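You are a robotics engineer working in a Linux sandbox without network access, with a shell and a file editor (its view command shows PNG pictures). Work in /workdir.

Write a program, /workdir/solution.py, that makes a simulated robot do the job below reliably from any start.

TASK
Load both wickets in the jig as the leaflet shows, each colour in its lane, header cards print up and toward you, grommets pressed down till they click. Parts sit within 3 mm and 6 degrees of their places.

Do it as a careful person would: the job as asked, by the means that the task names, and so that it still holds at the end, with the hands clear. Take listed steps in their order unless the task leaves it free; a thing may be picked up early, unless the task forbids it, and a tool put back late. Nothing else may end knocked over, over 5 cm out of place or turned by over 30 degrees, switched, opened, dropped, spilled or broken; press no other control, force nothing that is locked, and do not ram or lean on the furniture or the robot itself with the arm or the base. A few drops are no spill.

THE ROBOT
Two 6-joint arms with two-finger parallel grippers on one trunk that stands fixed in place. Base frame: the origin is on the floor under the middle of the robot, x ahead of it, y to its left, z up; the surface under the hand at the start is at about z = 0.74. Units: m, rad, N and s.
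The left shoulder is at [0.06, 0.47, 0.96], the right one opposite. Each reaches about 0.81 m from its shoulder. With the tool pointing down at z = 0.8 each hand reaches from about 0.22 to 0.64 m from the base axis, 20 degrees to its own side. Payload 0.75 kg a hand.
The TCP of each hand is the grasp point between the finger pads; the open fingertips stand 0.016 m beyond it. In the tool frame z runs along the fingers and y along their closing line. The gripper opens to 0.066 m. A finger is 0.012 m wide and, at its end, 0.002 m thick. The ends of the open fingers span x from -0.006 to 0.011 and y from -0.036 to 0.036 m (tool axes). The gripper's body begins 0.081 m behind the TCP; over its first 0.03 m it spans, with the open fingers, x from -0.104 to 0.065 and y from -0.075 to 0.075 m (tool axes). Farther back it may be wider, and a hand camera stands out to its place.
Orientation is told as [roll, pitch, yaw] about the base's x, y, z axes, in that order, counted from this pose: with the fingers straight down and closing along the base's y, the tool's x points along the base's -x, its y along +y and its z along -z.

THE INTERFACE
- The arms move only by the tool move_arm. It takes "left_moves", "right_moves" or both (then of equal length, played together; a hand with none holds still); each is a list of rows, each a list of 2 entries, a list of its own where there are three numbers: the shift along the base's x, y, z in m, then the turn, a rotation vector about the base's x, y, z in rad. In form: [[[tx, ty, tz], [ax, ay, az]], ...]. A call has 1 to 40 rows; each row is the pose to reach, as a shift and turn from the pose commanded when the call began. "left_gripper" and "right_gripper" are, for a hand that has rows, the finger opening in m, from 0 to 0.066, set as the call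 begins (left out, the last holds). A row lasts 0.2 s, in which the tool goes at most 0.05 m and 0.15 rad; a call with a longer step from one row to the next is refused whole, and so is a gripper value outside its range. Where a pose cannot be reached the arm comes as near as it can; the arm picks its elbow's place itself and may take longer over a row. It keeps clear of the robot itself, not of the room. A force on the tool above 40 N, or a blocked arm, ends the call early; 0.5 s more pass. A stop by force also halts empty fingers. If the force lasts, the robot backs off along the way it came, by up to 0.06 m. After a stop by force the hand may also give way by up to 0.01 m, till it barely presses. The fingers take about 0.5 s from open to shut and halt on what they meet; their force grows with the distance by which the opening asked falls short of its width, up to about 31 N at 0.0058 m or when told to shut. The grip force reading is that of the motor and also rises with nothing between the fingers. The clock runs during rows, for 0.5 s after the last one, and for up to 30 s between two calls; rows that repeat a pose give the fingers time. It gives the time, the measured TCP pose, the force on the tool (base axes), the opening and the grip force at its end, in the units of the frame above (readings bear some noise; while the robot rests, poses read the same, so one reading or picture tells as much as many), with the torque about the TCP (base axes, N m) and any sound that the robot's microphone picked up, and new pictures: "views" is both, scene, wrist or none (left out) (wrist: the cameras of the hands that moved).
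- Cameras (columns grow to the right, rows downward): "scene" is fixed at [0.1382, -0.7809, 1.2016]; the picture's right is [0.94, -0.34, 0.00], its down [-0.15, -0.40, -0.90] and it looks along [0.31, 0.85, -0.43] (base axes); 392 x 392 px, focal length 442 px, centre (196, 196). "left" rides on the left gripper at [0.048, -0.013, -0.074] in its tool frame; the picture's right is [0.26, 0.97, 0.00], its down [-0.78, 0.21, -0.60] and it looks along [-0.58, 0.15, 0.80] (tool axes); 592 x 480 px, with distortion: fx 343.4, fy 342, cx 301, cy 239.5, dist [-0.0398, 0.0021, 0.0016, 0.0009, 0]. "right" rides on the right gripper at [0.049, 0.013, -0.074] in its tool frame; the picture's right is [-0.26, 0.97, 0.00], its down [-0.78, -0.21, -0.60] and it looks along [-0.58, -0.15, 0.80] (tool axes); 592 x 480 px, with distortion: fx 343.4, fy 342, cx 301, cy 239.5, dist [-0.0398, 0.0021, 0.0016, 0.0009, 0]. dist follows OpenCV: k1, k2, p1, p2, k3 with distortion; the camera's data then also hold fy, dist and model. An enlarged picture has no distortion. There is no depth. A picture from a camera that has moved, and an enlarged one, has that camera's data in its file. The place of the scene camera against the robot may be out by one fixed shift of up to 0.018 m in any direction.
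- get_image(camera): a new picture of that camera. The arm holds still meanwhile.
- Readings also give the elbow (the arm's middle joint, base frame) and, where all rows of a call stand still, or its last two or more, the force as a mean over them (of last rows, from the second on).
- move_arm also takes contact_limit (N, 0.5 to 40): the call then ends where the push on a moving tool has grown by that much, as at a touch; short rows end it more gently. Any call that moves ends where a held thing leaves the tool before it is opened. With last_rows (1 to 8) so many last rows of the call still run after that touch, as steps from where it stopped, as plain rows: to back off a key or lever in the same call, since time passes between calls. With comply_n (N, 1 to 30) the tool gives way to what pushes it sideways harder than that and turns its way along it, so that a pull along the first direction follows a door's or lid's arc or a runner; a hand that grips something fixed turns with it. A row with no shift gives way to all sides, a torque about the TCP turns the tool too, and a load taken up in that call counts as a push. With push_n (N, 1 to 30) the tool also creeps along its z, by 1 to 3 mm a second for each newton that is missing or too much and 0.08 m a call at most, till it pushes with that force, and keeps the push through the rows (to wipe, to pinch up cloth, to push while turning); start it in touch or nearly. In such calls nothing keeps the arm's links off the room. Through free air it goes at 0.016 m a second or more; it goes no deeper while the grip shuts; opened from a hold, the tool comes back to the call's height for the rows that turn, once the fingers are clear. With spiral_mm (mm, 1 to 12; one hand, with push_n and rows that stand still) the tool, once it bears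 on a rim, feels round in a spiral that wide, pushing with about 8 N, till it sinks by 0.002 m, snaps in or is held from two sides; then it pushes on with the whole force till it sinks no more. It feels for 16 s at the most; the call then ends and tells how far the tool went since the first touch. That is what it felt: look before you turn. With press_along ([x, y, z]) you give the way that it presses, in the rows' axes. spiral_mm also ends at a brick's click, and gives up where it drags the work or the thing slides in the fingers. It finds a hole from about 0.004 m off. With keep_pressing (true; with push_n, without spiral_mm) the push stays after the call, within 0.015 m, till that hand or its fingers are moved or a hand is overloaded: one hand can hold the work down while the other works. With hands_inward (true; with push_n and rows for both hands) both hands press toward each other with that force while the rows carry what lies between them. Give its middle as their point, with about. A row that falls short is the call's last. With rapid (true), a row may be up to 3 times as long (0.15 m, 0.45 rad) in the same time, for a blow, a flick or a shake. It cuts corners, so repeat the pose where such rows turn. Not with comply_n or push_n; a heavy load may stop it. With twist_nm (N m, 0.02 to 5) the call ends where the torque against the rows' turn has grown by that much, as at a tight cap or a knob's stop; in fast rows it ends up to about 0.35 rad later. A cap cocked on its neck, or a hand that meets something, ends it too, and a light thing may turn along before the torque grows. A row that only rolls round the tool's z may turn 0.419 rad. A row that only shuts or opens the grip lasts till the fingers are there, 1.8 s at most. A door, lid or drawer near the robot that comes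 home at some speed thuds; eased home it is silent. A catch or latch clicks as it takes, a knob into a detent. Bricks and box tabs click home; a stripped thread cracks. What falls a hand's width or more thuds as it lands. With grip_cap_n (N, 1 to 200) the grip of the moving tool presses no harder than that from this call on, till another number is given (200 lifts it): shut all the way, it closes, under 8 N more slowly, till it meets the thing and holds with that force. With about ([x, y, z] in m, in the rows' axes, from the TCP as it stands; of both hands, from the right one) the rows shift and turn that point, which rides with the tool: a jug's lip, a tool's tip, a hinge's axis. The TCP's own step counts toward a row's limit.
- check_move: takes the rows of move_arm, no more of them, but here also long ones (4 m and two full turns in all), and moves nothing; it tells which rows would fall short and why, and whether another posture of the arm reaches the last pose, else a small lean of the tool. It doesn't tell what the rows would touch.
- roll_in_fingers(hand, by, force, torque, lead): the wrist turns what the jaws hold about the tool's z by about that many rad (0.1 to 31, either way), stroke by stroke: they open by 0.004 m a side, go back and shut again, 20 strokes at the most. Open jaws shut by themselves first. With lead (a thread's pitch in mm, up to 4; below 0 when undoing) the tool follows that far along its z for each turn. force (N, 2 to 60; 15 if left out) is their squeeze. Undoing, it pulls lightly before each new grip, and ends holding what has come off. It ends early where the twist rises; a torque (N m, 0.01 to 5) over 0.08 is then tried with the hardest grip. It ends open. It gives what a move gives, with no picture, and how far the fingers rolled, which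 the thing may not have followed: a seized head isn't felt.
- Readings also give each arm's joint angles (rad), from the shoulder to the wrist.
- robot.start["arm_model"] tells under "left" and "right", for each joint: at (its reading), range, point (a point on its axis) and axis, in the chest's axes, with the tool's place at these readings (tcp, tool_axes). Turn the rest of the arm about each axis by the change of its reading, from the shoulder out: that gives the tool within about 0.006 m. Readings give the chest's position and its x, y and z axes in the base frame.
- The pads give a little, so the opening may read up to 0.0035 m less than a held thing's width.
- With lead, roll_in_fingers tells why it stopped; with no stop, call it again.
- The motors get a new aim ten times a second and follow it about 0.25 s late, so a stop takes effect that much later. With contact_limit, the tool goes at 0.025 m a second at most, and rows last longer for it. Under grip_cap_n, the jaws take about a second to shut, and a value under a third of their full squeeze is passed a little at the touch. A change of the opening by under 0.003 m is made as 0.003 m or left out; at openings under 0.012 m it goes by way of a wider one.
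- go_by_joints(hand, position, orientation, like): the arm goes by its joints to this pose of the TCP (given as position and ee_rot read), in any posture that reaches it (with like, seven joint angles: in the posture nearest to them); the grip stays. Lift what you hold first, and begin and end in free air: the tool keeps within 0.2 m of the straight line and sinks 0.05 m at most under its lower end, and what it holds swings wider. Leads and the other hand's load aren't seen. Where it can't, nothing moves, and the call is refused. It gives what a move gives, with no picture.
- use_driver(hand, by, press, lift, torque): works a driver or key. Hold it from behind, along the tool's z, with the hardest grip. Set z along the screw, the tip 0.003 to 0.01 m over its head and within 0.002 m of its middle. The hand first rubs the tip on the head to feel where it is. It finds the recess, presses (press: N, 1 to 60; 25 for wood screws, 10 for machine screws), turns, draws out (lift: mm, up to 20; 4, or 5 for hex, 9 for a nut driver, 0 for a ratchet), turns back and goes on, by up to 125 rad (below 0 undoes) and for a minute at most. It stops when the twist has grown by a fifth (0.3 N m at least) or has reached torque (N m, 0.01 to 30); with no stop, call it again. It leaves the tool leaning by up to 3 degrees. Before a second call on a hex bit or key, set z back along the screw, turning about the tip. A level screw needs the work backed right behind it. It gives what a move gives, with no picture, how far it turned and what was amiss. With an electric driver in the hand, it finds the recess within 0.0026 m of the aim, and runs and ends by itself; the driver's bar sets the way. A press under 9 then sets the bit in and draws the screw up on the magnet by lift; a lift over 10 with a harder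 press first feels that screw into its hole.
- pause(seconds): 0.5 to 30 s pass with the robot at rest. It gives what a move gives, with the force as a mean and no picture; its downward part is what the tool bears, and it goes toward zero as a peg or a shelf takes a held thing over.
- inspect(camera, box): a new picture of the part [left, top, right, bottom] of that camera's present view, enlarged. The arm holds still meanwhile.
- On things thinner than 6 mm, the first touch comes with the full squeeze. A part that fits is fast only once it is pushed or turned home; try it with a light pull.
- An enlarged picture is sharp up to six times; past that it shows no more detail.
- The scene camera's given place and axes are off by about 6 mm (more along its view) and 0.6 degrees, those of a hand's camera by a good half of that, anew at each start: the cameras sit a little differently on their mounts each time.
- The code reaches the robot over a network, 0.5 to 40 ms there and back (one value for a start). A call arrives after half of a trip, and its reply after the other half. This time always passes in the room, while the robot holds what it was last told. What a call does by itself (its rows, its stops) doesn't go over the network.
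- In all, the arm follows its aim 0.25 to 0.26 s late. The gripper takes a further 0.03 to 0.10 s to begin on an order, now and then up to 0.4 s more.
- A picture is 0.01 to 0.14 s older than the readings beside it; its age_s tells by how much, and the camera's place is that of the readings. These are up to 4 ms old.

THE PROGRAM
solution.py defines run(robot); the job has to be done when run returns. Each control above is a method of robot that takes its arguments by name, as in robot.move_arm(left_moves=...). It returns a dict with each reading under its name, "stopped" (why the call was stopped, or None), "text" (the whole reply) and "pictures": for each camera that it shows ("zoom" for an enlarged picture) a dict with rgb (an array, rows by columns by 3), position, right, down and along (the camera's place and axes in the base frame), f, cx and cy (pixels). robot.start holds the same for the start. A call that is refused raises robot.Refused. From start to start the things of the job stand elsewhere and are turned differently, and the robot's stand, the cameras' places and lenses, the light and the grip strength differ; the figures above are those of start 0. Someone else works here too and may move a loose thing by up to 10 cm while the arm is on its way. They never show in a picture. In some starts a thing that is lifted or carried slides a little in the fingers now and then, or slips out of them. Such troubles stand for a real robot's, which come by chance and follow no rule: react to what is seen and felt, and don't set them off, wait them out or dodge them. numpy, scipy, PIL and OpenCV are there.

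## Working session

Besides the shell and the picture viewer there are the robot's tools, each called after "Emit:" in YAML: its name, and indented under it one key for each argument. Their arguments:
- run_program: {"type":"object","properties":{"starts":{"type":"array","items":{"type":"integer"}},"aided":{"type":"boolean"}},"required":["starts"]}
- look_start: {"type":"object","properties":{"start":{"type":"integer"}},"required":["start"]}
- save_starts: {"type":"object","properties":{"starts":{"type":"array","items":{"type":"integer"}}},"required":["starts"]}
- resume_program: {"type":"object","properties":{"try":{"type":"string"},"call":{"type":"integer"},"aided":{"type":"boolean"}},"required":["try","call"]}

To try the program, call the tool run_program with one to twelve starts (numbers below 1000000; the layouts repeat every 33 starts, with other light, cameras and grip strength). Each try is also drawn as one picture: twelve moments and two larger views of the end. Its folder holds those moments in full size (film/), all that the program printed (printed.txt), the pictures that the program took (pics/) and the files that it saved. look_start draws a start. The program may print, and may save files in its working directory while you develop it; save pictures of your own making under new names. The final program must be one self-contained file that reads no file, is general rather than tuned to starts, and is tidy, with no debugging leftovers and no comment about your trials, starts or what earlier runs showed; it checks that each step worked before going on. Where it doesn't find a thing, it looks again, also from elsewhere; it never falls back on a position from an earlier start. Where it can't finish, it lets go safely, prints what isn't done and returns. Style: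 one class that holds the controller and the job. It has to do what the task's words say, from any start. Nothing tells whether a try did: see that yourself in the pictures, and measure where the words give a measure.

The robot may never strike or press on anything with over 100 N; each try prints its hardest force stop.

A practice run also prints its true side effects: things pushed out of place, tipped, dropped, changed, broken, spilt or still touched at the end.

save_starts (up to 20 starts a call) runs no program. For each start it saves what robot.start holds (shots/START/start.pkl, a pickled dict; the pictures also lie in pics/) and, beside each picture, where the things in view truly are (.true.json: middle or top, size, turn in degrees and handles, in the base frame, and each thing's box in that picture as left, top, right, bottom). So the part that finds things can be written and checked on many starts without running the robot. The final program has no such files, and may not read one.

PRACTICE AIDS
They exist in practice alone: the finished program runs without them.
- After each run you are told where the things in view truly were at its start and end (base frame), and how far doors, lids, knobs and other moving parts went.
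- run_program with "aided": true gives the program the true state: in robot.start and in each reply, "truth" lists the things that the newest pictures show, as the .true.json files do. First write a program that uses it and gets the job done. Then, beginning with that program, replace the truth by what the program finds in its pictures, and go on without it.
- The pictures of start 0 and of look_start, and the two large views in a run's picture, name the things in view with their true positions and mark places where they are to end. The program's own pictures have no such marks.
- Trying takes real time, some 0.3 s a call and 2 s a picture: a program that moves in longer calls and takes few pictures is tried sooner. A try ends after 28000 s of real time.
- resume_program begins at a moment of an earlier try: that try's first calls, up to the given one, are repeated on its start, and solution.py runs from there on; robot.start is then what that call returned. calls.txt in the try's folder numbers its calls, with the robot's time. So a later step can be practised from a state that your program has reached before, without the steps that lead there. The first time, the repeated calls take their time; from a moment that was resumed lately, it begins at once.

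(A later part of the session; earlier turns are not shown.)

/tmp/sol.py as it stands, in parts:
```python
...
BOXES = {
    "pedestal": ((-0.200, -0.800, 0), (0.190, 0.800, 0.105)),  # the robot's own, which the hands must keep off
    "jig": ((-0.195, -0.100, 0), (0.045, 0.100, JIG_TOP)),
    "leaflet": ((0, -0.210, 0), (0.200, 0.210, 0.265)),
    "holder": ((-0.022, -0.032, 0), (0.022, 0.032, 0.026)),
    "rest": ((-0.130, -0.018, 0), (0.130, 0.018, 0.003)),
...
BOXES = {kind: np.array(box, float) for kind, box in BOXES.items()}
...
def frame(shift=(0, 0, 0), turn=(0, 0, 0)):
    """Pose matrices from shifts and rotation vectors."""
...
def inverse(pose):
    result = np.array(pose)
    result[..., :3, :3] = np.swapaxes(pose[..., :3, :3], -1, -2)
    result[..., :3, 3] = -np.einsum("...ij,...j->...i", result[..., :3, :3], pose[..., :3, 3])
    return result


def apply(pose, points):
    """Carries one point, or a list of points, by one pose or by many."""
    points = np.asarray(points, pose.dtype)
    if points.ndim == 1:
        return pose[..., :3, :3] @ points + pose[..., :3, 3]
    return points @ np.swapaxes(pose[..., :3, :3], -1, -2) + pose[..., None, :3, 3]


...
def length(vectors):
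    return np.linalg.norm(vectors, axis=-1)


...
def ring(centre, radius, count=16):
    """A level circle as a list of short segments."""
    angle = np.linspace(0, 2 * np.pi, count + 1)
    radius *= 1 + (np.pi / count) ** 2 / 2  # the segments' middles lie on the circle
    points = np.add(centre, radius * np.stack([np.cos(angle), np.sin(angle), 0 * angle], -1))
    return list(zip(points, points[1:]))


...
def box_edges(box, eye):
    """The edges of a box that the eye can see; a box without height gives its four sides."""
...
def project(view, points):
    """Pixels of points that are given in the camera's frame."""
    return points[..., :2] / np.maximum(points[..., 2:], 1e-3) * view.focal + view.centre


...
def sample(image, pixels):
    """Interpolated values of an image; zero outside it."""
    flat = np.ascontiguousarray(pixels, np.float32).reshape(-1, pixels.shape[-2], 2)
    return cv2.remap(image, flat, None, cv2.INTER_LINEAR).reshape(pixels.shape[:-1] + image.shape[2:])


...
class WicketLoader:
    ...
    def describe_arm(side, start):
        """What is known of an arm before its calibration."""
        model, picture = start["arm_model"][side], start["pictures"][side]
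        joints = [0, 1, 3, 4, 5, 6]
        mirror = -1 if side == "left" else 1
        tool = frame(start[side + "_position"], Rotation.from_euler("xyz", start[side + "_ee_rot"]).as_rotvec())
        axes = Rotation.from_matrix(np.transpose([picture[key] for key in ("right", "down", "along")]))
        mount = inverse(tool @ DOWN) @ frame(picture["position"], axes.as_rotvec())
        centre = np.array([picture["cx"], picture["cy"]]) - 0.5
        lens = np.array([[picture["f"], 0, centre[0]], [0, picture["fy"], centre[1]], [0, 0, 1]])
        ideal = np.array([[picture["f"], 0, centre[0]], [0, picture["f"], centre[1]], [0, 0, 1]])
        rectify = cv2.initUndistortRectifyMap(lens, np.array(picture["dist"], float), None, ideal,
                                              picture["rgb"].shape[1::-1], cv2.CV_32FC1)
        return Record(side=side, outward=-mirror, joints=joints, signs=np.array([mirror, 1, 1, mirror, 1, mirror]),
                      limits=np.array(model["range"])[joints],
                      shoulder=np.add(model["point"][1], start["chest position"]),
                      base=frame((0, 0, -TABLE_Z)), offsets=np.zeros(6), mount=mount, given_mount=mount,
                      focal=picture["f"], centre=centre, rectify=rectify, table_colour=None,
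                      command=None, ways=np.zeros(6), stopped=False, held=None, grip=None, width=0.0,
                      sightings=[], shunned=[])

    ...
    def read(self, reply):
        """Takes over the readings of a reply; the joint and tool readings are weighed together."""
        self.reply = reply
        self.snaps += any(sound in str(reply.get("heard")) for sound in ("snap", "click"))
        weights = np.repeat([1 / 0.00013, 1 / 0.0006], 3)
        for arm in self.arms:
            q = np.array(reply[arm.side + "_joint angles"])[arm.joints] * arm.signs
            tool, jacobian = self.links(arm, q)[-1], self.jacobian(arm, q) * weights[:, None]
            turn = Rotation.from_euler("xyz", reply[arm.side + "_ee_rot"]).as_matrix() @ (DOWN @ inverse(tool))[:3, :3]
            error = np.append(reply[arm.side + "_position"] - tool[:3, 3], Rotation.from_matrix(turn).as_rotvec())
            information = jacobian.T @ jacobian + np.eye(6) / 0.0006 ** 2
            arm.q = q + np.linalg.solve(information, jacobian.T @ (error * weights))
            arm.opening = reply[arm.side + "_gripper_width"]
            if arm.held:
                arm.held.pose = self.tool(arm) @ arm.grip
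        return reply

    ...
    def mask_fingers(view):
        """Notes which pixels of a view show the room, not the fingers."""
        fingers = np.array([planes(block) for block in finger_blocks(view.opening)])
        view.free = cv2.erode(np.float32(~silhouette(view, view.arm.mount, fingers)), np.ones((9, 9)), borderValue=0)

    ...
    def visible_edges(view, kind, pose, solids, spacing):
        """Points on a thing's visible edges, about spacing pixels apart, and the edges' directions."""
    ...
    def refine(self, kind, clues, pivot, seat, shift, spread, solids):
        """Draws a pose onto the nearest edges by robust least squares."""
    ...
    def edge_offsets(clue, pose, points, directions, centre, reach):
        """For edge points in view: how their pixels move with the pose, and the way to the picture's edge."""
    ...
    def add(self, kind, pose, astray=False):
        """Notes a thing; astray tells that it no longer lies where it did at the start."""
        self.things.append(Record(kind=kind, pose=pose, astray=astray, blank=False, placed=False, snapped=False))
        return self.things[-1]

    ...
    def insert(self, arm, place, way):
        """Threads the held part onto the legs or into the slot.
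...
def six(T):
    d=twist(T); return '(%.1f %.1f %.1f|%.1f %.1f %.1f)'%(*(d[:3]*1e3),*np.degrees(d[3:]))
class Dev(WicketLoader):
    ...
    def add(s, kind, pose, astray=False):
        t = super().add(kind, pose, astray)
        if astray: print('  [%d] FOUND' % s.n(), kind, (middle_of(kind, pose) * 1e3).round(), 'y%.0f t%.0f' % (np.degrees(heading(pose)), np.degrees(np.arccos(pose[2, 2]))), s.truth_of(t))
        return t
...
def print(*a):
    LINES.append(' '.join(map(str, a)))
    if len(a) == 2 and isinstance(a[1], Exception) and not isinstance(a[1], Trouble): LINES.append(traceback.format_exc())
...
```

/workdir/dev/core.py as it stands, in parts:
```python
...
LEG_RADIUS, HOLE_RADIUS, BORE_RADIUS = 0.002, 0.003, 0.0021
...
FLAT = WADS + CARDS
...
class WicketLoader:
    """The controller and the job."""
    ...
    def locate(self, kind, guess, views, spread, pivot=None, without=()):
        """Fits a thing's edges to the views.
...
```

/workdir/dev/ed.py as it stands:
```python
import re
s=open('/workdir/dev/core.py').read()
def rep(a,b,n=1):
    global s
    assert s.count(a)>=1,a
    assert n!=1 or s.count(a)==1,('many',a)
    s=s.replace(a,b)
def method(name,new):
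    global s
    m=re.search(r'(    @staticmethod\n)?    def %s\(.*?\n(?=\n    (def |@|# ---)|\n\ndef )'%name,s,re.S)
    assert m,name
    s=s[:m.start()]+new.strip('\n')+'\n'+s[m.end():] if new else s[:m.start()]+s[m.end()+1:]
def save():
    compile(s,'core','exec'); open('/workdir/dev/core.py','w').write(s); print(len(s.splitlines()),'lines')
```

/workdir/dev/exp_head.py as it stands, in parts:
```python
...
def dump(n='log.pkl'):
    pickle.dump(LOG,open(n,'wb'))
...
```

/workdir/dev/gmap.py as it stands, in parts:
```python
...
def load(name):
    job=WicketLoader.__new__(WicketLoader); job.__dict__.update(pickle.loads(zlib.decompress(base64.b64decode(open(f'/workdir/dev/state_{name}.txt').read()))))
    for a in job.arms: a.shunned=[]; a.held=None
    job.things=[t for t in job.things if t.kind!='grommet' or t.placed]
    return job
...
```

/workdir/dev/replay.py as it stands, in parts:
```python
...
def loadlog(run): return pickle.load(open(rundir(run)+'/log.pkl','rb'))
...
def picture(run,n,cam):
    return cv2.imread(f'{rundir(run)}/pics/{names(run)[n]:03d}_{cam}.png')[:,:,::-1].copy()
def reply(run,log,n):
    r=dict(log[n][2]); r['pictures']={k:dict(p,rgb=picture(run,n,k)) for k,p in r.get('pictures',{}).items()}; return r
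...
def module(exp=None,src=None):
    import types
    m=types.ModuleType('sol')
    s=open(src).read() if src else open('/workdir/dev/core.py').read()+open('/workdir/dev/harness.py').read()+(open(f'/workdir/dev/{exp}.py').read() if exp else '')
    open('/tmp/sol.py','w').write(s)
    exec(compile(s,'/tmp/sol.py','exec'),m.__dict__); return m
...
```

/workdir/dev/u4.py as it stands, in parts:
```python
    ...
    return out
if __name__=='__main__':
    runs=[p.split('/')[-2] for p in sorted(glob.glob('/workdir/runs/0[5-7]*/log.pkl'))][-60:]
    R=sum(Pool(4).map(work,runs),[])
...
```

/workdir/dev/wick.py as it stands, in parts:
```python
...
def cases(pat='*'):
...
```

View /workdir/dev/t.png

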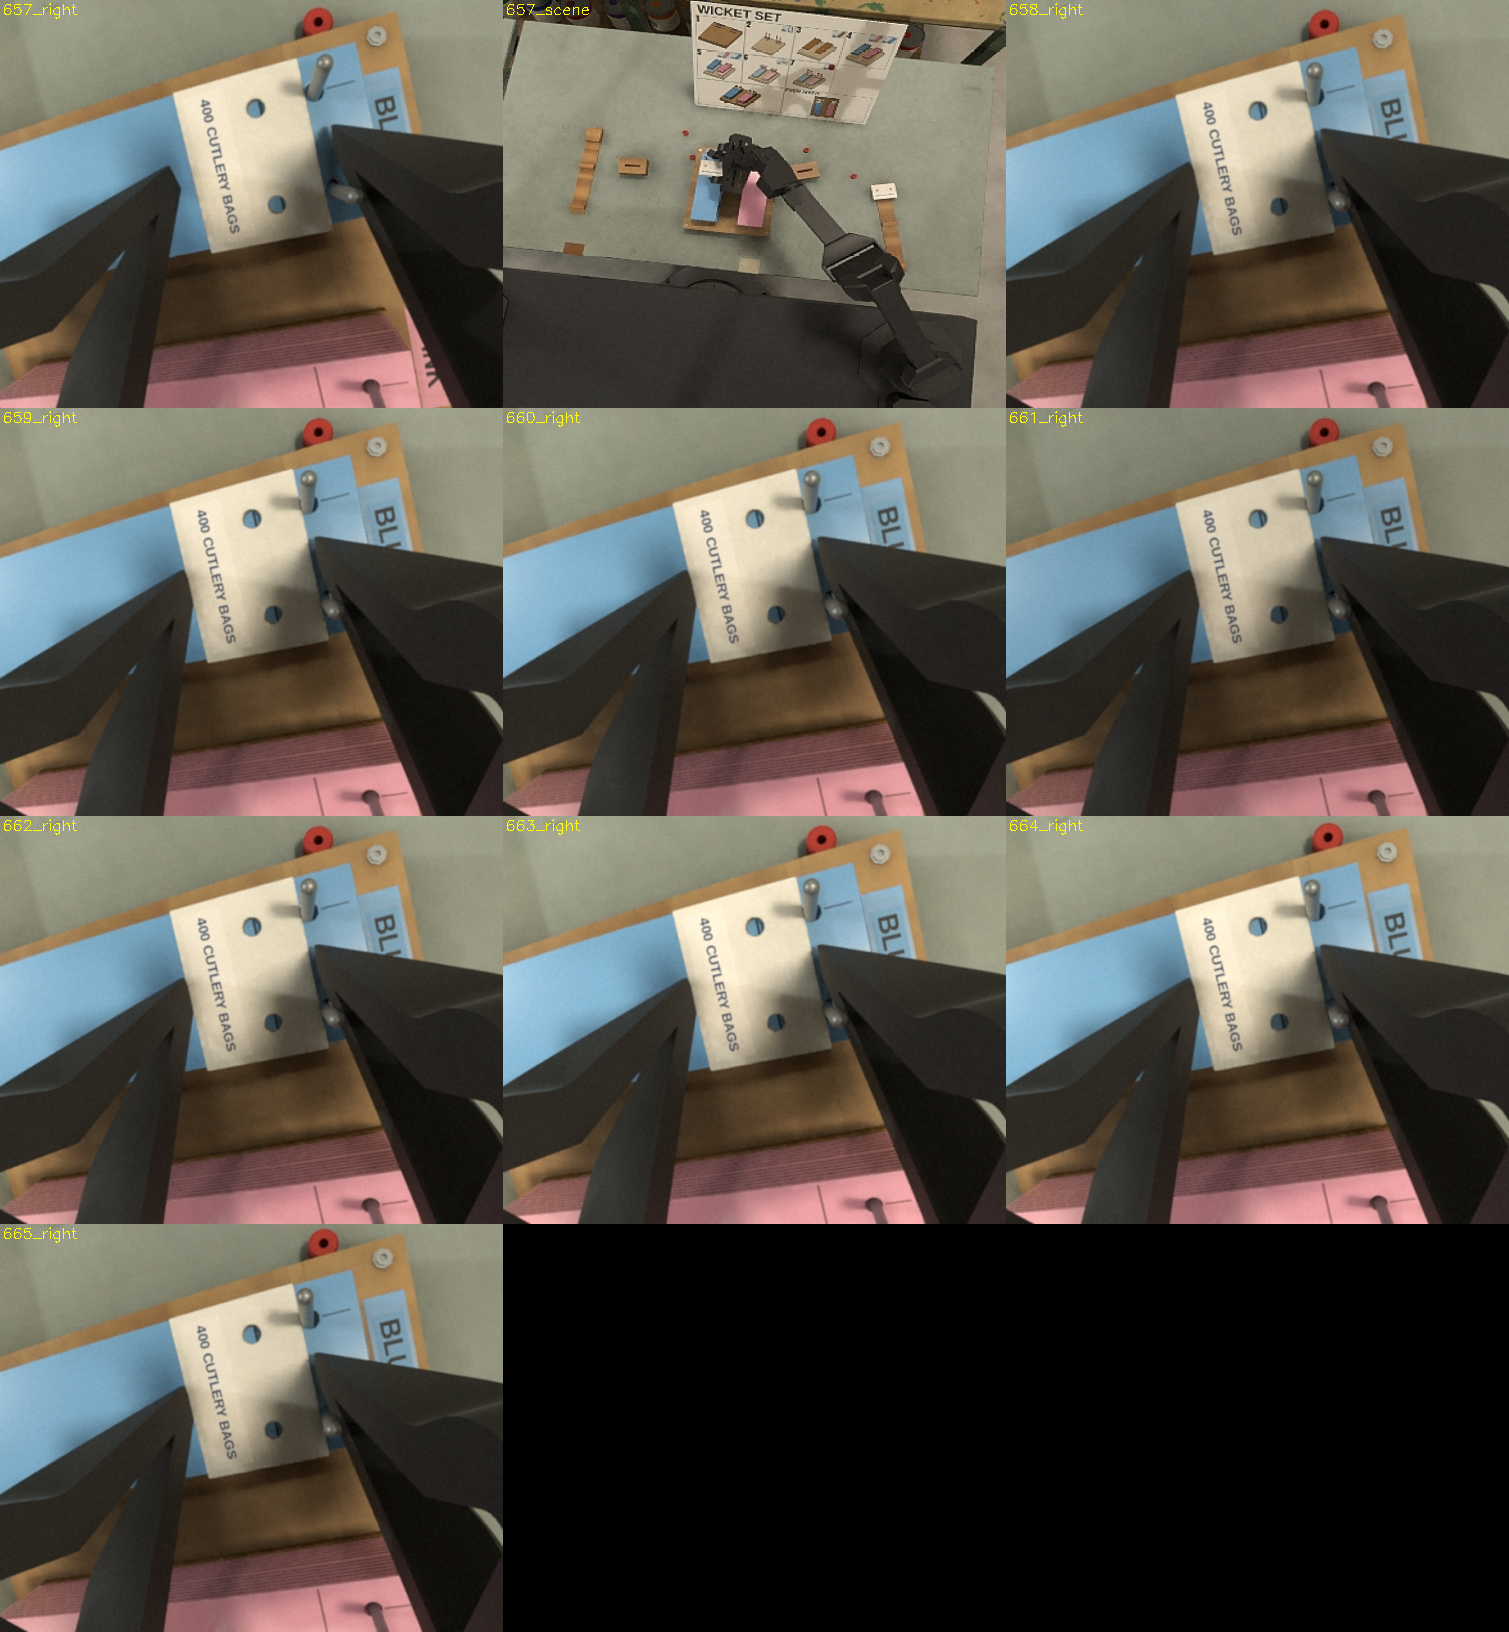

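```bash
cd /workdir && cat > /tmp/pick.py <<'EOF'
import sys,glob,os,cv2,numpy as np
run=sys.argv[1]; W=int(os.environ.get('W',6)); s=float(os.environ.get('S',.36)); ims=[]
for n in sys.argv[2:]:
    f=glob.glob(f'/workdir/runs/{run}/pics/{int(n):03d}_*.png')[0]
    im=cv2.resize(cv2.imread(f),(int(592*s),int(480*s)),interpolation=cv2.INTER_AREA); cv2.putText(im,os.path.basename(f)[:-4],(2,14),0,.5,(0,255,255),1); ims.append(im)
while len(ims)%W: ims.append(0*ims[0])
cv2.imwrite('/workdir/dev/t.png',np.vstack([np.hstack(ims[i:i+W]) for i in range(0,len(ims),W)]))
EOF
cp /tmp/pick.py dev/upick.py; W=6 S=0.44 python dev/upick.py 073_start405 721 723 735 758 759 769 791 792 803 805 832 833 843 845 876 880 892 894 925 926 940 942 967 968 981 983 1014 1016 1029 1031 1061 1062 1073 1095 1096 1108
```

```text
(no output)
```

View /workdir/dev/t.png

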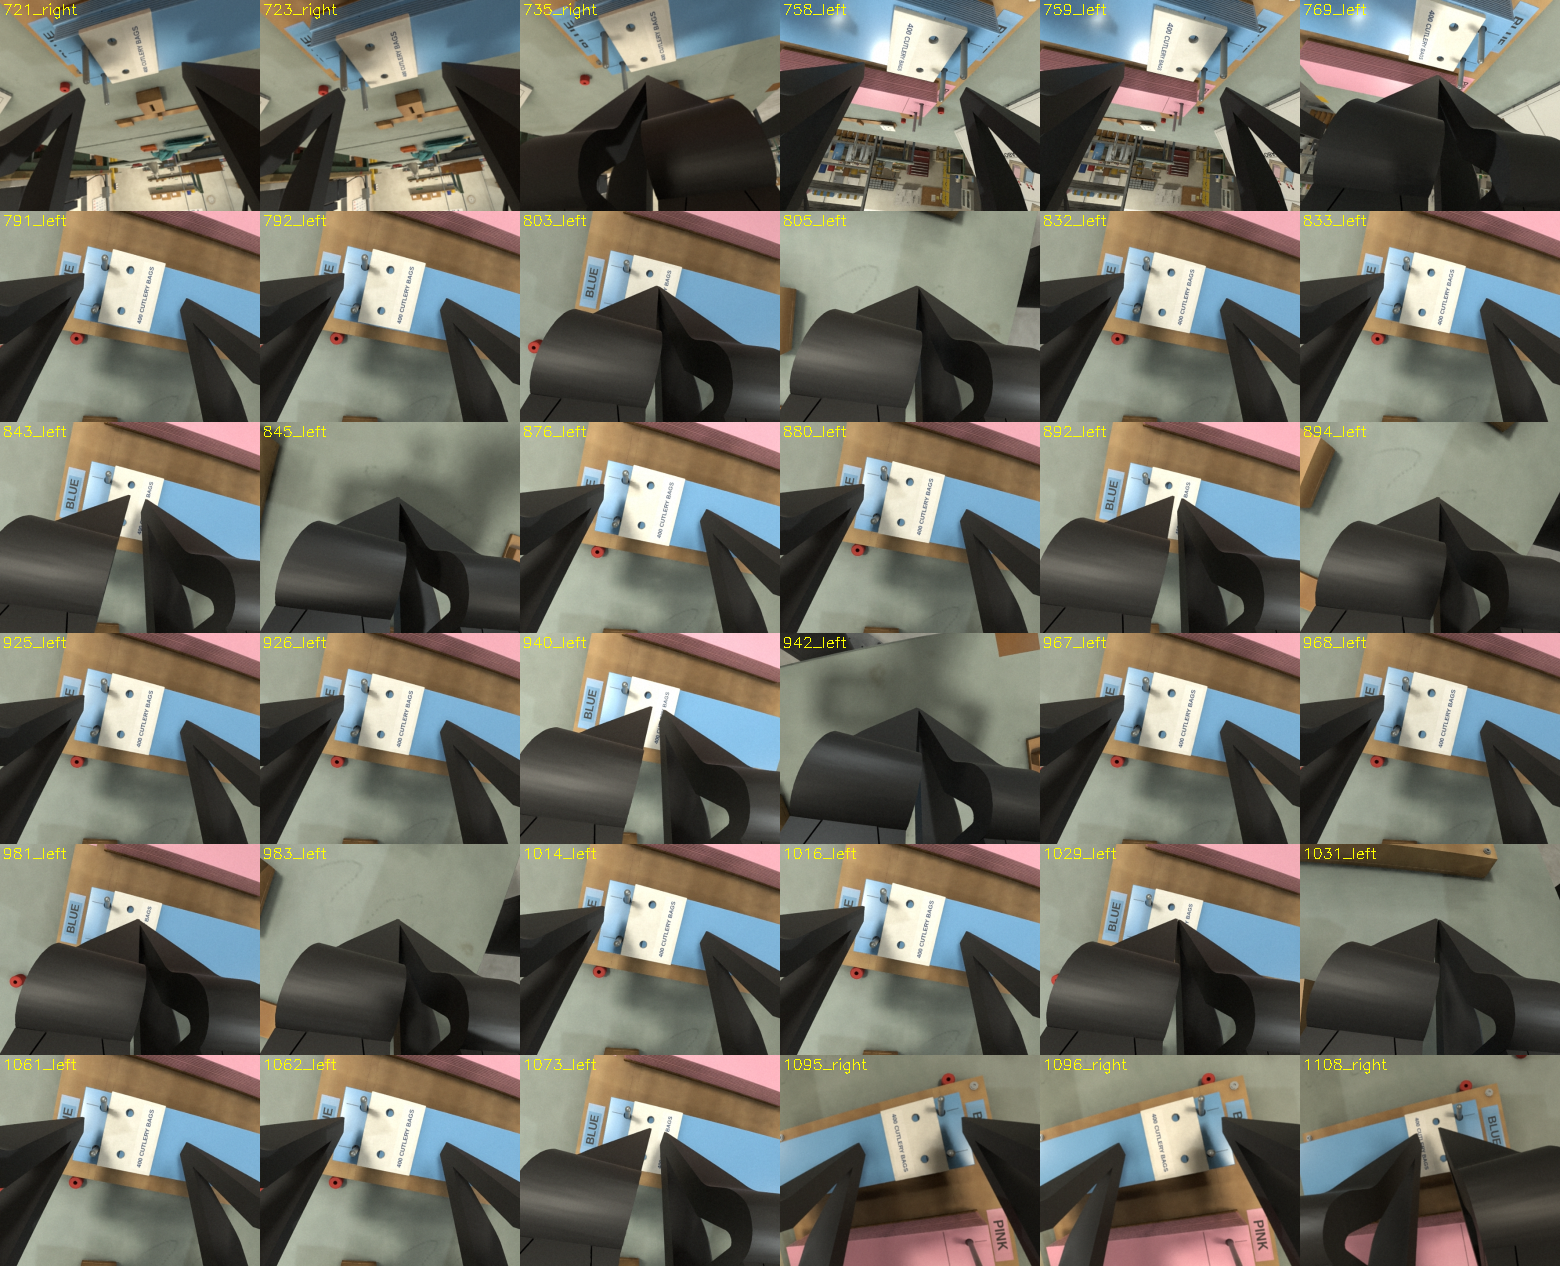

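```bash
cd /workdir && cat > dev/u5.py <<'EOF'
"""in-hand fits in the logs: supports, and cases in which a far slip was preferred"""
import sys; sys.path.insert(0,'/workdir/dev')
from replay import *
m=module('e16'); S={k:[] for k in m.FLAT+('wicket','grommet')}; cases=[]
for p in sorted(glob.glob('/workdir/runs/0[4-7]*/log.pkl')):
    run=p.split('/')[-2]; D=pickle.load(open(p,'rb')); F=D['fits'] or []
    for i,(a,b) in enumerate(zip(F,F[1:])):
        if a['kind']==b['kind'] and a['kind'] in S and len(a['views'])==1==len(b['views']) and a['views'][0][0]==b['views'][0][0] and np.allclose(a['guess'],b['guess']):
            n,side=a['views'][0][:2]
            if D['log'][n][2][side+'_grip_force']<3: continue
            S[a['kind']].append((a['support'],b['support']))
            d=m.length((a['pose']-b['pose'])[:3,3])*1e3
            if a['kind'] in m.FLAT and b['support']>a['support']+0.02 and d>2.5: cases.append((run,i,n,side,a['kind'],round(a['support'],2),round(b['support'],2),round(d,1),m.six(m.inverse(b['guess'])@b['pose'])))
for k,v in S.items(): print(k,len(v),np.percentile(np.max(v,1),[1,5,25,50,75]).round(2))
for c in cases: print(*c)
EOF
python dev/u5.py
```

```text
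blue 361 [0.91 0.95 0.97 0.99 1.  ]
pink 406 [0.66 0.96 0.99 1.   1.  ]
backing 422 [0.9  0.93 0.97 0.99 1.  ]
header 656 [0.71 0.73 0.79 0.84 0.91]
wicket 1237 [0.72 0.79 0.87 0.91 0.95]
grommet 524 [0.68 0.76 0.86 0.91 0.95]
050_start53 180 523 right pink 0.53 0.66 17.2 (-2.9 -0.6 19.1|-0.2 -14.5 -0.5)
050_start53 187 550 right pink 0.45 0.66 13.8 (-1.4 0.1 18.0|0.1 -14.0 0.0)
067_start25 393 803 right header 0.86 1.0 6.2 (-2.8 -0.1 -5.6|-0.0 -16.1 0.3)
069_start23 135 237 left header 0.92 0.98 12.6 (-7.6 1.5 -10.6|-0.3 -23.9 1.2)
069_start7 152 249 left header 0.96 0.99 12.4 (-6.9 1.7 -10.1|-0.2 -22.9 1.5)
```

```bash
cd /workdir && cat > dev/u6.py <<'EOF'
"""header outline variants against the logged close views"""
import sys; sys.path.insert(0,'/workdir/dev')
from replay import *
m=module('e16'); W=m.WicketLoader; job=W.__new__(W); job.things=[]; job.random=np.random.default_rng(0)
if not os.path.exists('/tmp/hv.pkl'):
    V=[]
    for p in sorted(glob.glob('/workdir/runs/0[5-7]*/log.pkl')):
        run=p.split('/')[-2]; D=loadlog(run)
        if 'arm_model' not in D['log'][0][2] or len(D['log'][0][2]['pictures'])!=3: continue
        st=reply(run,D['log'],0); arms={s:W.describe_arm(s,st) for s in m.SIDES}; seen=set(); k=0
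        for f in D['fits'] or []:
            if f['kind']!='header' or f['support']<.6 or len(f['views'])!=1: continue
            n,side,cam,focal,centre=f['views'][0]
            if n in seen or D['log'][n][2][side+'_grip_force']<3: continue
            seen.add(n); k+=1
            if k%3!=1: continue
            im=cv2.remap(picture(run,n,side),*arms[side].rectify,cv2.INTER_CUBIC)
            V.append((run,n,im,cam,focal,centre,arms[side].mount,D['log'][n][2][side+'_gripper_width'],f['pose']))
        loadlog.cache_clear()
    pickle.dump(V,open('/tmp/hv.pkl','wb'))
V=pickle.load(open('/tmp/hv.pkl','rb'))
def mk(x):
    run,n,im,cam,focal,centre,mount,opening,pose=x
    v=m.Record(camera=cam,focal=focal,centre=centre,image=cv2.GaussianBlur(np.float32(im),(0,0),.7),arm=m.Record(mount=mount,table_colour=None,held=True),opening=opening); W.mask_fingers(v); return v,pose
if __name__=='__main__':
    views=[mk(x) for x in V]; print(len(views)); old=m.outline; none=np.zeros((0,6,4))
    def variant(b,t,e,hz):
        def outline(kind,eye):
            box=m.BOXES[kind]+[[e,e,b],[-e,-e,-t]]
            return m.box_edges(box,eye)+m.ring((0,.016,.004-hz),.003)+m.ring((0,-.016,.004-hz),.003)
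        return outline
    for P in [(0,0,0,0),(.3,0,0,0),(.4,0,0,0),(.5,0,0,0),(.6,0,0,0),(.3,.3,0,0),(.2,.2,0,0),(.3,.15,0,0),(.4,0,.1,0),(.3,.15,.1,0),(.3,.3,.1,0)]:
        m.outline=variant(*np.array(P)*1e-3); R=[]
        for v,pose in views:
            piv=pose@m.frame(m.BOXES['header'].mean(0)); clue=m.Record(view=v,free=v.free,colour=None)
            f=job.refine('header',[clue],piv,m.inverse(piv)@pose,np.zeros(6),np.array(m.SLID),none)
            R.append((f.support,*(f.pose-pose)[:3,3]*1e3))
        R=np.array(R); print(P,np.percentile(R[:,0],[1,5,25,50,75]).round(2),R[:,0].mean().round(3),np.median(R[:,1:],0).round(2))
EOF
python dev/u6.py
```

```text
222
(0, 0, 0, 0) [0.69 0.71 0.78 0.83 0.9 ] 0.839 [ 0.    0.   -0.01]
(0.3, 0, 0, 0) [0.7  0.73 0.8  0.87 0.93] 0.864 [-0.07  0.    0.05]
(0.4, 0, 0, 0) [0.69 0.73 0.81 0.88 0.94] 0.871 [-0.1   0.    0.07]
(0.5, 0, 0, 0) [0.69 0.73 0.82 0.88 0.94] 0.876 [-0.13 -0.    0.09]
(0.6, 0, 0, 0) [0.67 0.74 0.84 0.89 0.94] 0.882 [-0.17 -0.    0.12]
(0.3, 0.3, 0, 0) [0.66 0.72 0.83 0.89 0.94] 0.874 [-0.12 -0.    0.33]
(0.2, 0.2, 0, 0) [0.68 0.72 0.8  0.87 0.93] 0.866 [-0.08 -0.    0.21]
(0.3, 0.15, 0, 0) [0.68 0.74 0.81 0.88 0.94] 0.873 [-0.1  -0.    0.19]
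(0.4, 0, 0.1, 0) [0.7  0.74 0.81 0.88 0.94] 0.872 [-0.28 -0.01  0.33]
(0.3, 0.15, 0.1, 0) [0.68 0.74 0.81 0.88 0.94] 0.872 [-0.28 -0.02  0.44]
(0.3, 0.3, 0.1, 0) [0.67 0.73 0.82 0.88 0.94] 0.874 [-0.3 -0.   0.6]
```

```bash
cd /workdir && cat > dev/u7.py <<'EOF'
import sys; sys.path.insert(0,'/workdir/dev')
from u6 import *
views=[mk(x) for x in V]; none=np.zeros((0,6,4))
groups={'rearlow':[((-.026,-.026,0),(-.026,.026,0))],'rearup':[((-.026,-.026,.004),(-.026,.026,.004))],'front':[((.016,-.026,.004),(.016,.026,.004))],
 'sideL':[((-.026,.028,.004),(.016,.028,.004))],'sideR':[((-.026,-.028,.004),(.016,-.028,.004))],'holes':m.ring((0,.016,.004),.003)+m.ring((0,-.016,.004),.003)}
old=m.outline; R={k:[] for k in groups}
m.outline=lambda kind,eye: sum([groups[k] for k in ('front','sideL','sideR','holes','holes')],[])
poses=[]
for v,pose in views:
    piv=pose@m.frame(m.BOXES['header'].mean(0)); clue=m.Record(view=v,free=v.free,colour=None)
    poses.append(job.refine('header',[clue],piv,m.inverse(piv)@pose,np.zeros(6),np.array(m.SLID),none).pose)
prof=[]
for (v,_),pose in zip(views,poses):
    clue=m.Record(view=v,free=v.free); eye=m.apply(m.inverse(pose),v.camera[:3,3]); el=np.degrees(np.arctan2(eye[2]-.004,-.026-eye[0]))
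    for k,g in groups.items():
        m.outline=lambda kind,eye: g
        P,D=W.visible_edges(v,'header',pose,none,5); sl,off,w=W.edge_offsets(clue,pose,P,D,pose[:3,3],4)
        if len(w)>5:
            kz=sl[:,:3]@pose[:3,2]; R[k].append((el,np.mean((w>0)&(abs(off)<1)),np.mean(w>0),np.median((off*np.sign(kz))),len(w),np.median(abs(kz))*1e-3))
for k,r in R.items():
    r=np.array(r)
    for lo,hi in ((0,45),(45,60),(60,75),(75,90),(90,180)):
        s=r[(r[:,0]>=lo)&(r[:,0]<hi)]
        if len(s): print(k,(lo,hi),len(s),'met %.2f any %.2f'%(s[:,1].mean(),s[:,2].mean()),'px up',np.percentile(s[:,3],[10,50,90]).round(1),'n %.0f px/mm %.1f'%(s[:,4].mean(),s[:,5].mean()))
ims=[]
for (v,_),pose in list(zip(views,poses))[::12]:
    ys=np.linspace(-.01,.01,200); t=np.linspace(-.003,.007,200)
    P=np.array([[(-.026,y,z) for y in ys] for z in t[::-1]]); im=m.sample(v.image,m.project(v,m.apply(m.inverse(v.camera)@pose,P.reshape(-1,3))).reshape(200,200,2)).clip(0,255).astype('u1').copy()
    im[60,:30]=im[140,:30]=(0,255,0); eye=m.apply(m.inverse(pose),v.camera[:3,3]); cv2.putText(im,'%.0f'%np.degrees(np.arctan2(eye[2]-.004,-.026-eye[0])),(150,20),0,.6,(255,0,0),1); ims.append(im)
cv2.imwrite('/workdir/dev/t.png',np.vstack([np.hstack(ims[i:i+6]) for i in (0,6,12)])[...,::-1])
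EOF
python dev/u7.py
```

```text
Traceback (most recent call last):
  File "/workdir/dev/u7.py", line 11, in <module>
    poses.append(job.refine('header',[clue],piv,m.inverse(piv)@pose,np.zeros(6),np.array(m.SLID),none).pose)
                 ~~~~~~~~~~^^^^^^^^^^^^^^^^^^^^^^^^^^^^^^^^^^^^^^^^^^^^^^^^^^^^^^^^^^^^^^^^^^^^^^^^^^^
  File "/tmp/sol.py", line 818, in refine
    edges = [self.visible_edges(clue.view, kind, pose, solids, 5) for clue in clues]
             ~~~~~~~~~~~~~~~~~~^^^^^^^^^^^^^^^^^^^^^^^^^^^^^^^^^^
  File "/tmp/sol.py", line 738, in visible_edges
    span, distance = length(end - start), length((start + end) / 2 - local_eye)
                            ~~~~^~~~~~~
TypeError: unsupported operand type(s) for -: 'tuple' and 'tuple'
```

View /workdir/dev/t.png

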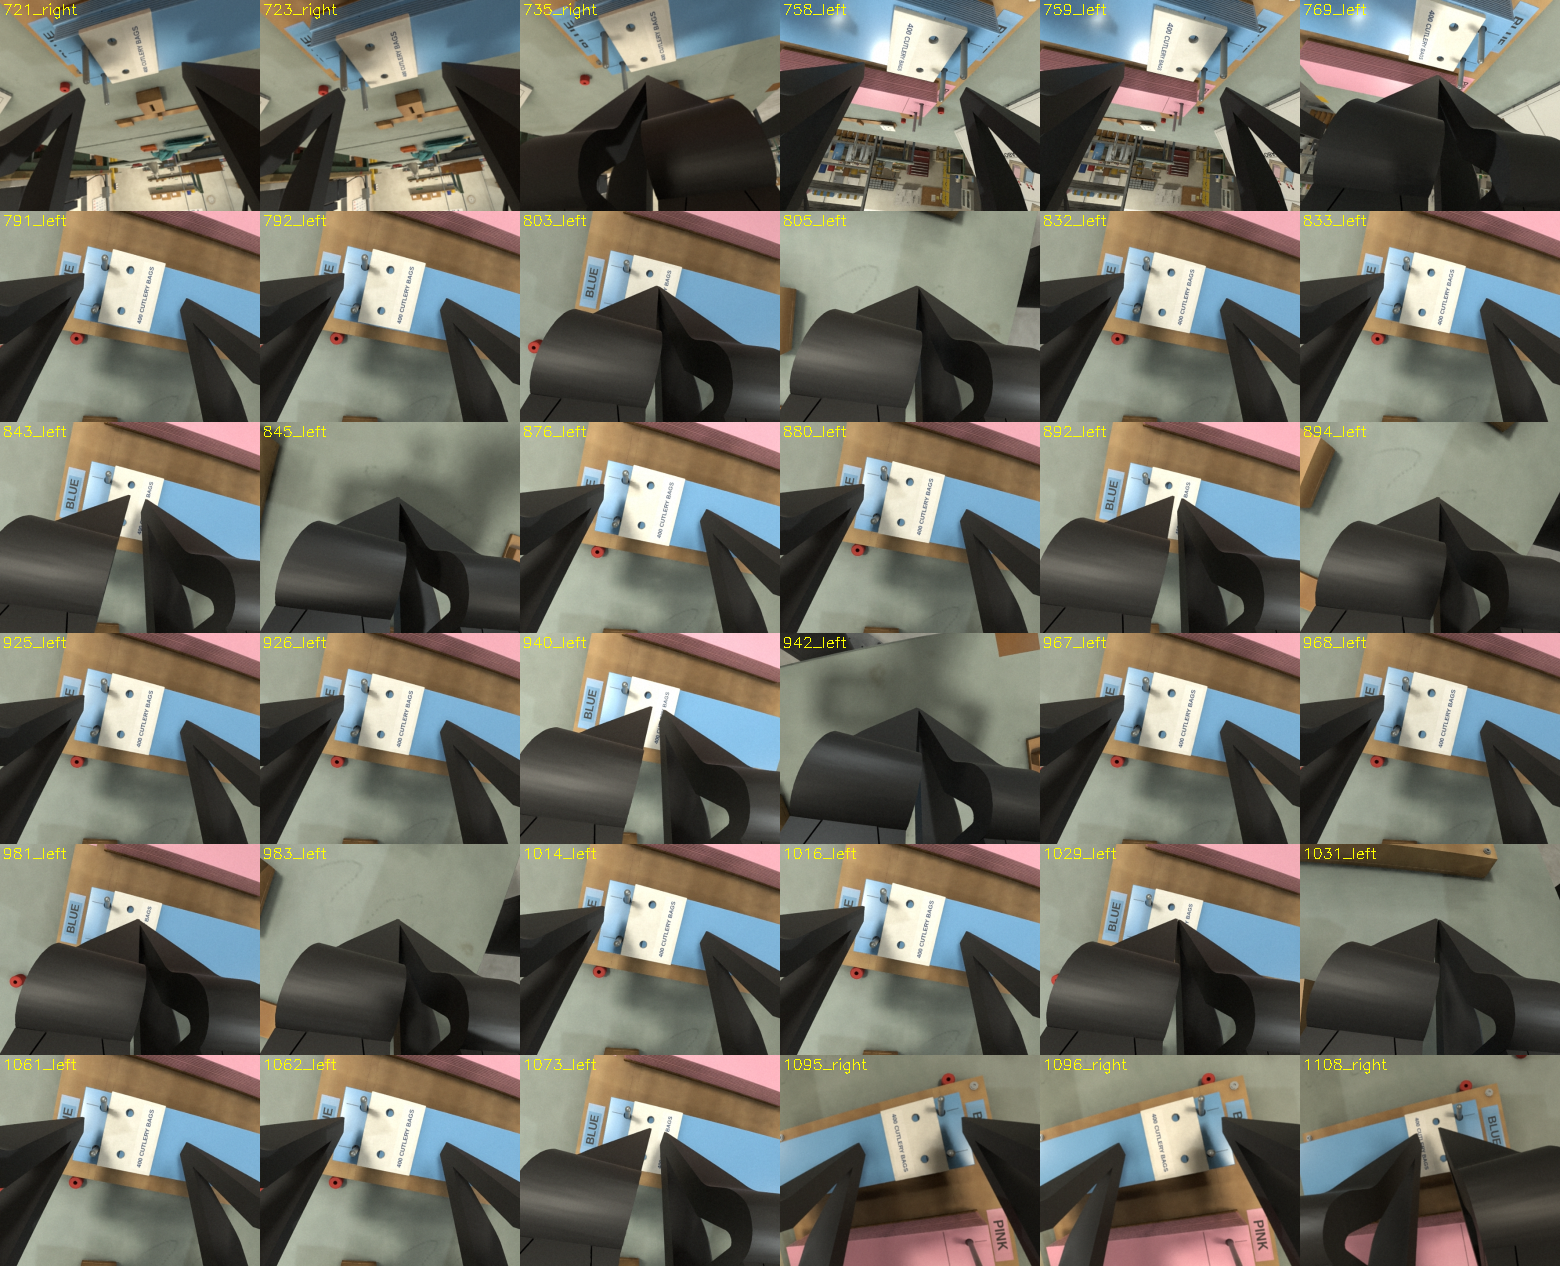

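```bash
cd /workdir && sed -i 's/^old=m.outline; R=/groups={k:list(np.array(g)) for k,g in groups.items()}\nold=m.outline; R=/' dev/u7.py && python dev/u7.py
```

```text
rearlow (0, 45) 6 met 0.01 any 1.00 px up [1.7 2.3 2.6] n 42 px/mm 3.5
rearlow (45, 60) 67 met 0.06 any 0.98 px up [1.2 1.5 2. ] n 40 px/mm 2.5
rearlow (60, 75) 68 met 0.32 any 0.98 px up [0.6 1.1 1.8] n 39 px/mm 1.6
rearlow (75, 90) 22 met 0.81 any 1.00 px up [-0.2  0.4  1.1] n 38 px/mm 0.8
rearlow (90, 180) 59 met 0.06 any 0.56 px up [-2.   1.4  3.6] n 28 px/mm 1.6
rearup (0, 45) 6 met 0.79 any 1.00 px up [-0.9 -0.6 -0.4] n 43 px/mm 3.6
rearup (45, 60) 67 met 0.65 any 0.99 px up [-0.7  0.1  2. ] n 42 px/mm 2.7
rearup (60, 75) 68 met 0.55 any 0.98 px up [-0.6  0.1  2.8] n 41 px/mm 1.8
rearup (75, 90) 22 met 0.23 any 1.00 px up [-3.7 -2.9 -0.9] n 40 px/mm 0.9
rearup (90, 180) 59 met 0.71 any 1.00 px up [-1.  -0.4  0.9] n 29 px/mm 1.7
front (0, 45) 6 met 1.00 any 1.00 px up [-0.   0.   0.1] n 29 px/mm 2.7
front (45, 60) 67 met 0.99 any 0.99 px up [-0.1 -0.   0. ] n 31 px/mm 2.4
front (60, 75) 68 met 0.94 any 0.95 px up [-0.1 -0.   0. ] n 32 px/mm 2.2
front (75, 90) 22 met 0.96 any 0.97 px up [-0.1 -0.   0. ] n 34 px/mm 1.9
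front (90, 180) 59 met 0.91 any 1.00 px up [-0.2  0.   0.1] n 34 px/mm 1.6
sideL (0, 45) 3 met 0.96 any 1.00 px up [-0.1  0.   0. ] n 7 px/mm 1.9
sideL (45, 60) 67 met 0.92 any 0.97 px up [-0.2 -0.   0.1] n 10 px/mm 1.5
sideL (60, 75) 68 met 0.94 any 0.98 px up [-0.2 -0.   0.1] n 12 px/mm 1.3
sideL (75, 90) 22 met 0.91 any 0.99 px up [-0.2 -0.   0.1] n 14 px/mm 1.4
sideL (90, 180) 49 met 0.92 any 1.00 px up [-0.2 -0.   0.1] n 17 px/mm 1.4
sideR (0, 45) 5 met 0.95 any 1.00 px up [-0.1 -0.1  0. ] n 8 px/mm 1.9
sideR (45, 60) 64 met 0.95 any 0.98 px up [-0.2 -0.1  0. ] n 10 px/mm 1.4
sideR (60, 75) 68 met 0.91 any 0.95 px up [-0.3 -0.   0.1] n 12 px/mm 1.3
sideR (75, 90) 22 met 0.91 any 0.96 px up [-0.2 -0.   0. ] n 13 px/mm 1.1
sideR (90, 180) 47 met 0.91 any 0.99 px up [-0.1 -0.   0.2] n 14 px/mm 1.3
holes (0, 45) 6 met 0.98 any 0.99 px up [-0.  0.  0.] n 32 px/mm 2.7
holes (45, 60) 67 met 0.90 any 0.99 px up [-0.   0.   0.1] n 32 px/mm 2.2
holes (60, 75) 68 met 0.95 any 0.99 px up [-0.1 -0.   0.1] n 32 px/mm 1.8
holes (75, 90) 22 met 0.85 any 1.00 px up [-0.1 -0.   0.3] n 32 px/mm 1.3
holes (90, 180) 59 met 0.84 any 0.99 px up [-0.4 -0.   0.1] n 32 px/mm 1.5
```

View /workdir/dev/t.png

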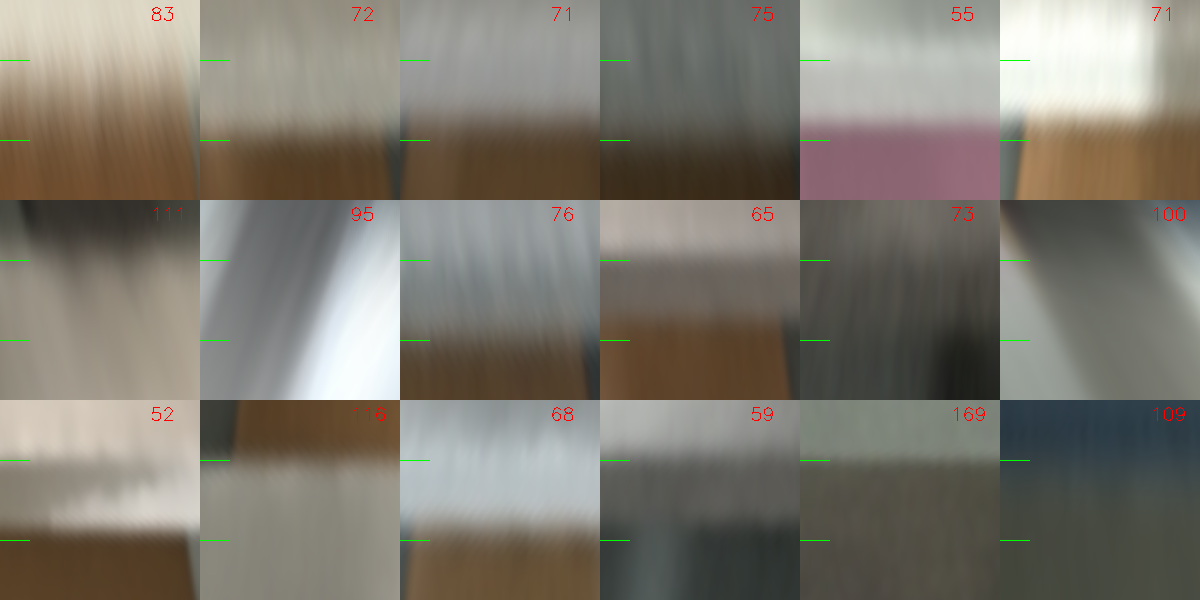

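```bash
cd /workdir && cp dev/core.py dev/core_v4.py && cat > /tmp/e.py <<'EOF'
import sys; sys.path.insert(0,'/workdir/dev')
import ed
ed.rep('''def box_edges(box, eye):
    """The edges of a box that the eye can see; a box without height gives its four sides."""
''','''def box_edges(box, eye, creases=True):
    """The edges of a box that the eye can see, or its contour alone; a box without height gives its four sides."""
''')
ed.rep('''        if box[1, axis] > box[0, axis] and (facing[i, u] or facing[j, v]):
''','''        if box[1, axis] > box[0, axis] and 0 < int(facing[i, u]) + facing[j, v] <= 1 + creases:
''')
ed.rep('''    edges = box_edges(BOXES[kind], eye)
    if kind in FLAT:
''','''    bevelled = kind == "header"  # so its creases are faint, and it looks thinner than it is
    edges = box_edges(BOXES[kind] + np.outer((bevelled, 0), (0, 0, BEVEL)), eye, creases=not bevelled)
    if kind in FLAT:
''')
ed.rep('''LEG_RADIUS, HOLE_RADIUS, BORE_RADIUS = 0.002, 0.003, 0.0021
''','''LEG_RADIUS, HOLE_RADIUS, BORE_RADIUS, BEVEL = 0.002, 0.003, 0.0021, 0.00065
''')
ed.save()
EOF
python /tmp/e.py; python dev/u2.py; cat > dev/u8.py <<'EOF'
"""true basin against the best basin 6..12 mm along the line of sight"""
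import sys; sys.path.insert(0,'/workdir/dev')
from u6 import *
old=module(src='/workdir/dev/core_v4.py'); new=module(src='/workdir/dev/core.py'); none=np.zeros((0,6,4))
views=[mk(x) for x in V[::2]]
for name,M in (('old',old),('new',new)):
    j=M.WicketLoader.__new__(M.WicketLoader); j.things=[]; j.random=np.random.default_rng(0); R=[]
    for v,pose in views:
        tool=v.camera@M.inverse(v.arm.mount); piv=tool@M.frame(M.TIP)
        t=j.locate('header',pose,[v],M.STEADY,piv); best=0
        sight=(t.pose-v.camera)[:3,3]; sight/=M.length(sight)
        for d in (-.008,.006,.011):
            f=j.locate('header',M.frame(d*sight)@t.pose,[v],(0.001,0.001,0.001,0.015,0.06,0.015),M.frame(d*sight)@piv)
            if M.length((f.pose-t.pose)[:3,3])>.003: best=max(best,f.support)
        R.append((t.support,best,t.support-best,t.count))
    print(name,np.percentile(R,[0,1,5,25,50],axis=0).round(2).T)
EOF
timeout 560 python dev/u8.py
```

```text
2006 lines
(57.5 354.1 14.4|0.0 0.0 -0.4)
  [0] #0 fit_resti head s0.99 n142 c0.9 (2.5 1.1 -0.5|-0.1 -0.4 0.3)
567 (60.0 355.1 13.9|-0.1 -0.3 -0.1) tool (53.6 354.4 52.6|-0.3 -35.3 -0.6) [-0.3652  0.6411  1.6916  0.7141  0.3436 -1.0036]
  [0] #1 fit_resti head s1.00 n139 c0.9 (0.1 0.0 -0.1|0.0 -0.0 0.0)
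568 (60.1 355.1 13.7|-0.1 -0.4 -0.1) tool (53.7 354.4 52.5|-0.3 -35.3 -0.6) [-0.3651  0.6415  1.6912  0.7144  0.3434 -1.0038]
tool (54.1 353.2 63.4|-0.3 -35.7 -0.6)
  [0] #2 check_gri head s0.98 n131 c0.9 (1.5 -1.9 0.8|-0.8 -0.4 -0.4)
  [0] #3 check_gri head s0.98 n131 c0.9 (1.4 -2.0 0.8|-0.8 -0.3 -0.5)
577 head (61.5 353.2 49.5|-0.9 -0.8 -0.5) grip (2.1 0.1 15.6|-0.5 -145.1 -0.9) tool (54.1 353.2 63.4|-0.3 -35.7 -0.6)
  [0] #4 check_gri head s0.98 n130 c0.9 (-0.4 -0.1 0.2|-0.0 0.1 -0.2)
  [0] #5 check_gri head s0.98 n130 c0.9 (-0.4 -0.1 0.2|-0.1 0.1 -0.2)
580 head (-42.1 52.0 73.6|-0.6 4.1 -0.8) grip (2.3 -0.0 15.3|-0.3 -145.0 -1.1) tool (-48.0 52.1 87.8|-0.0 -30.9 -0.8)
  [0] #6 measure_w wick s0.95 n44 c1.0 (0.1 -0.2 -0.4|-0.2 0.9 0.1)
(-1.2 52.4 4.8|0.1 0.4 0.5)
  [0] #7 check_gri head s0.98 n130 c0.9 (0.2 0.0 1.0|0.1 -6.4 -0.1)
  [0] #8 check_gri head s0.99 n130 c0.9 (0.3 0.0 1.0|0.1 -6.5 -0.1)
601 head (-8.6 50.0 86.3|-0.1 -2.7 -0.7) grip (1.5 0.0 14.6|-0.1 -151.4 -1.0) tool (-14.9 49.9 99.6|0.5 -31.3 -0.7)
old [[  0.67   0.7    0.71   0.78   0.82]
 [  0.32   0.35   0.47   0.57   0.69]
 [ -0.1   -0.08  -0.04   0.06   0.13]
 [131.   132.   138.   169.   176.  ]]
new [[  0.73   0.77   0.83   0.93   0.96]
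 [  0.32   0.32   0.37   0.63   0.68]
 [  0.05   0.07   0.15   0.22   0.28]
 [118.   120.   122.5  130.   133.  ]]
```

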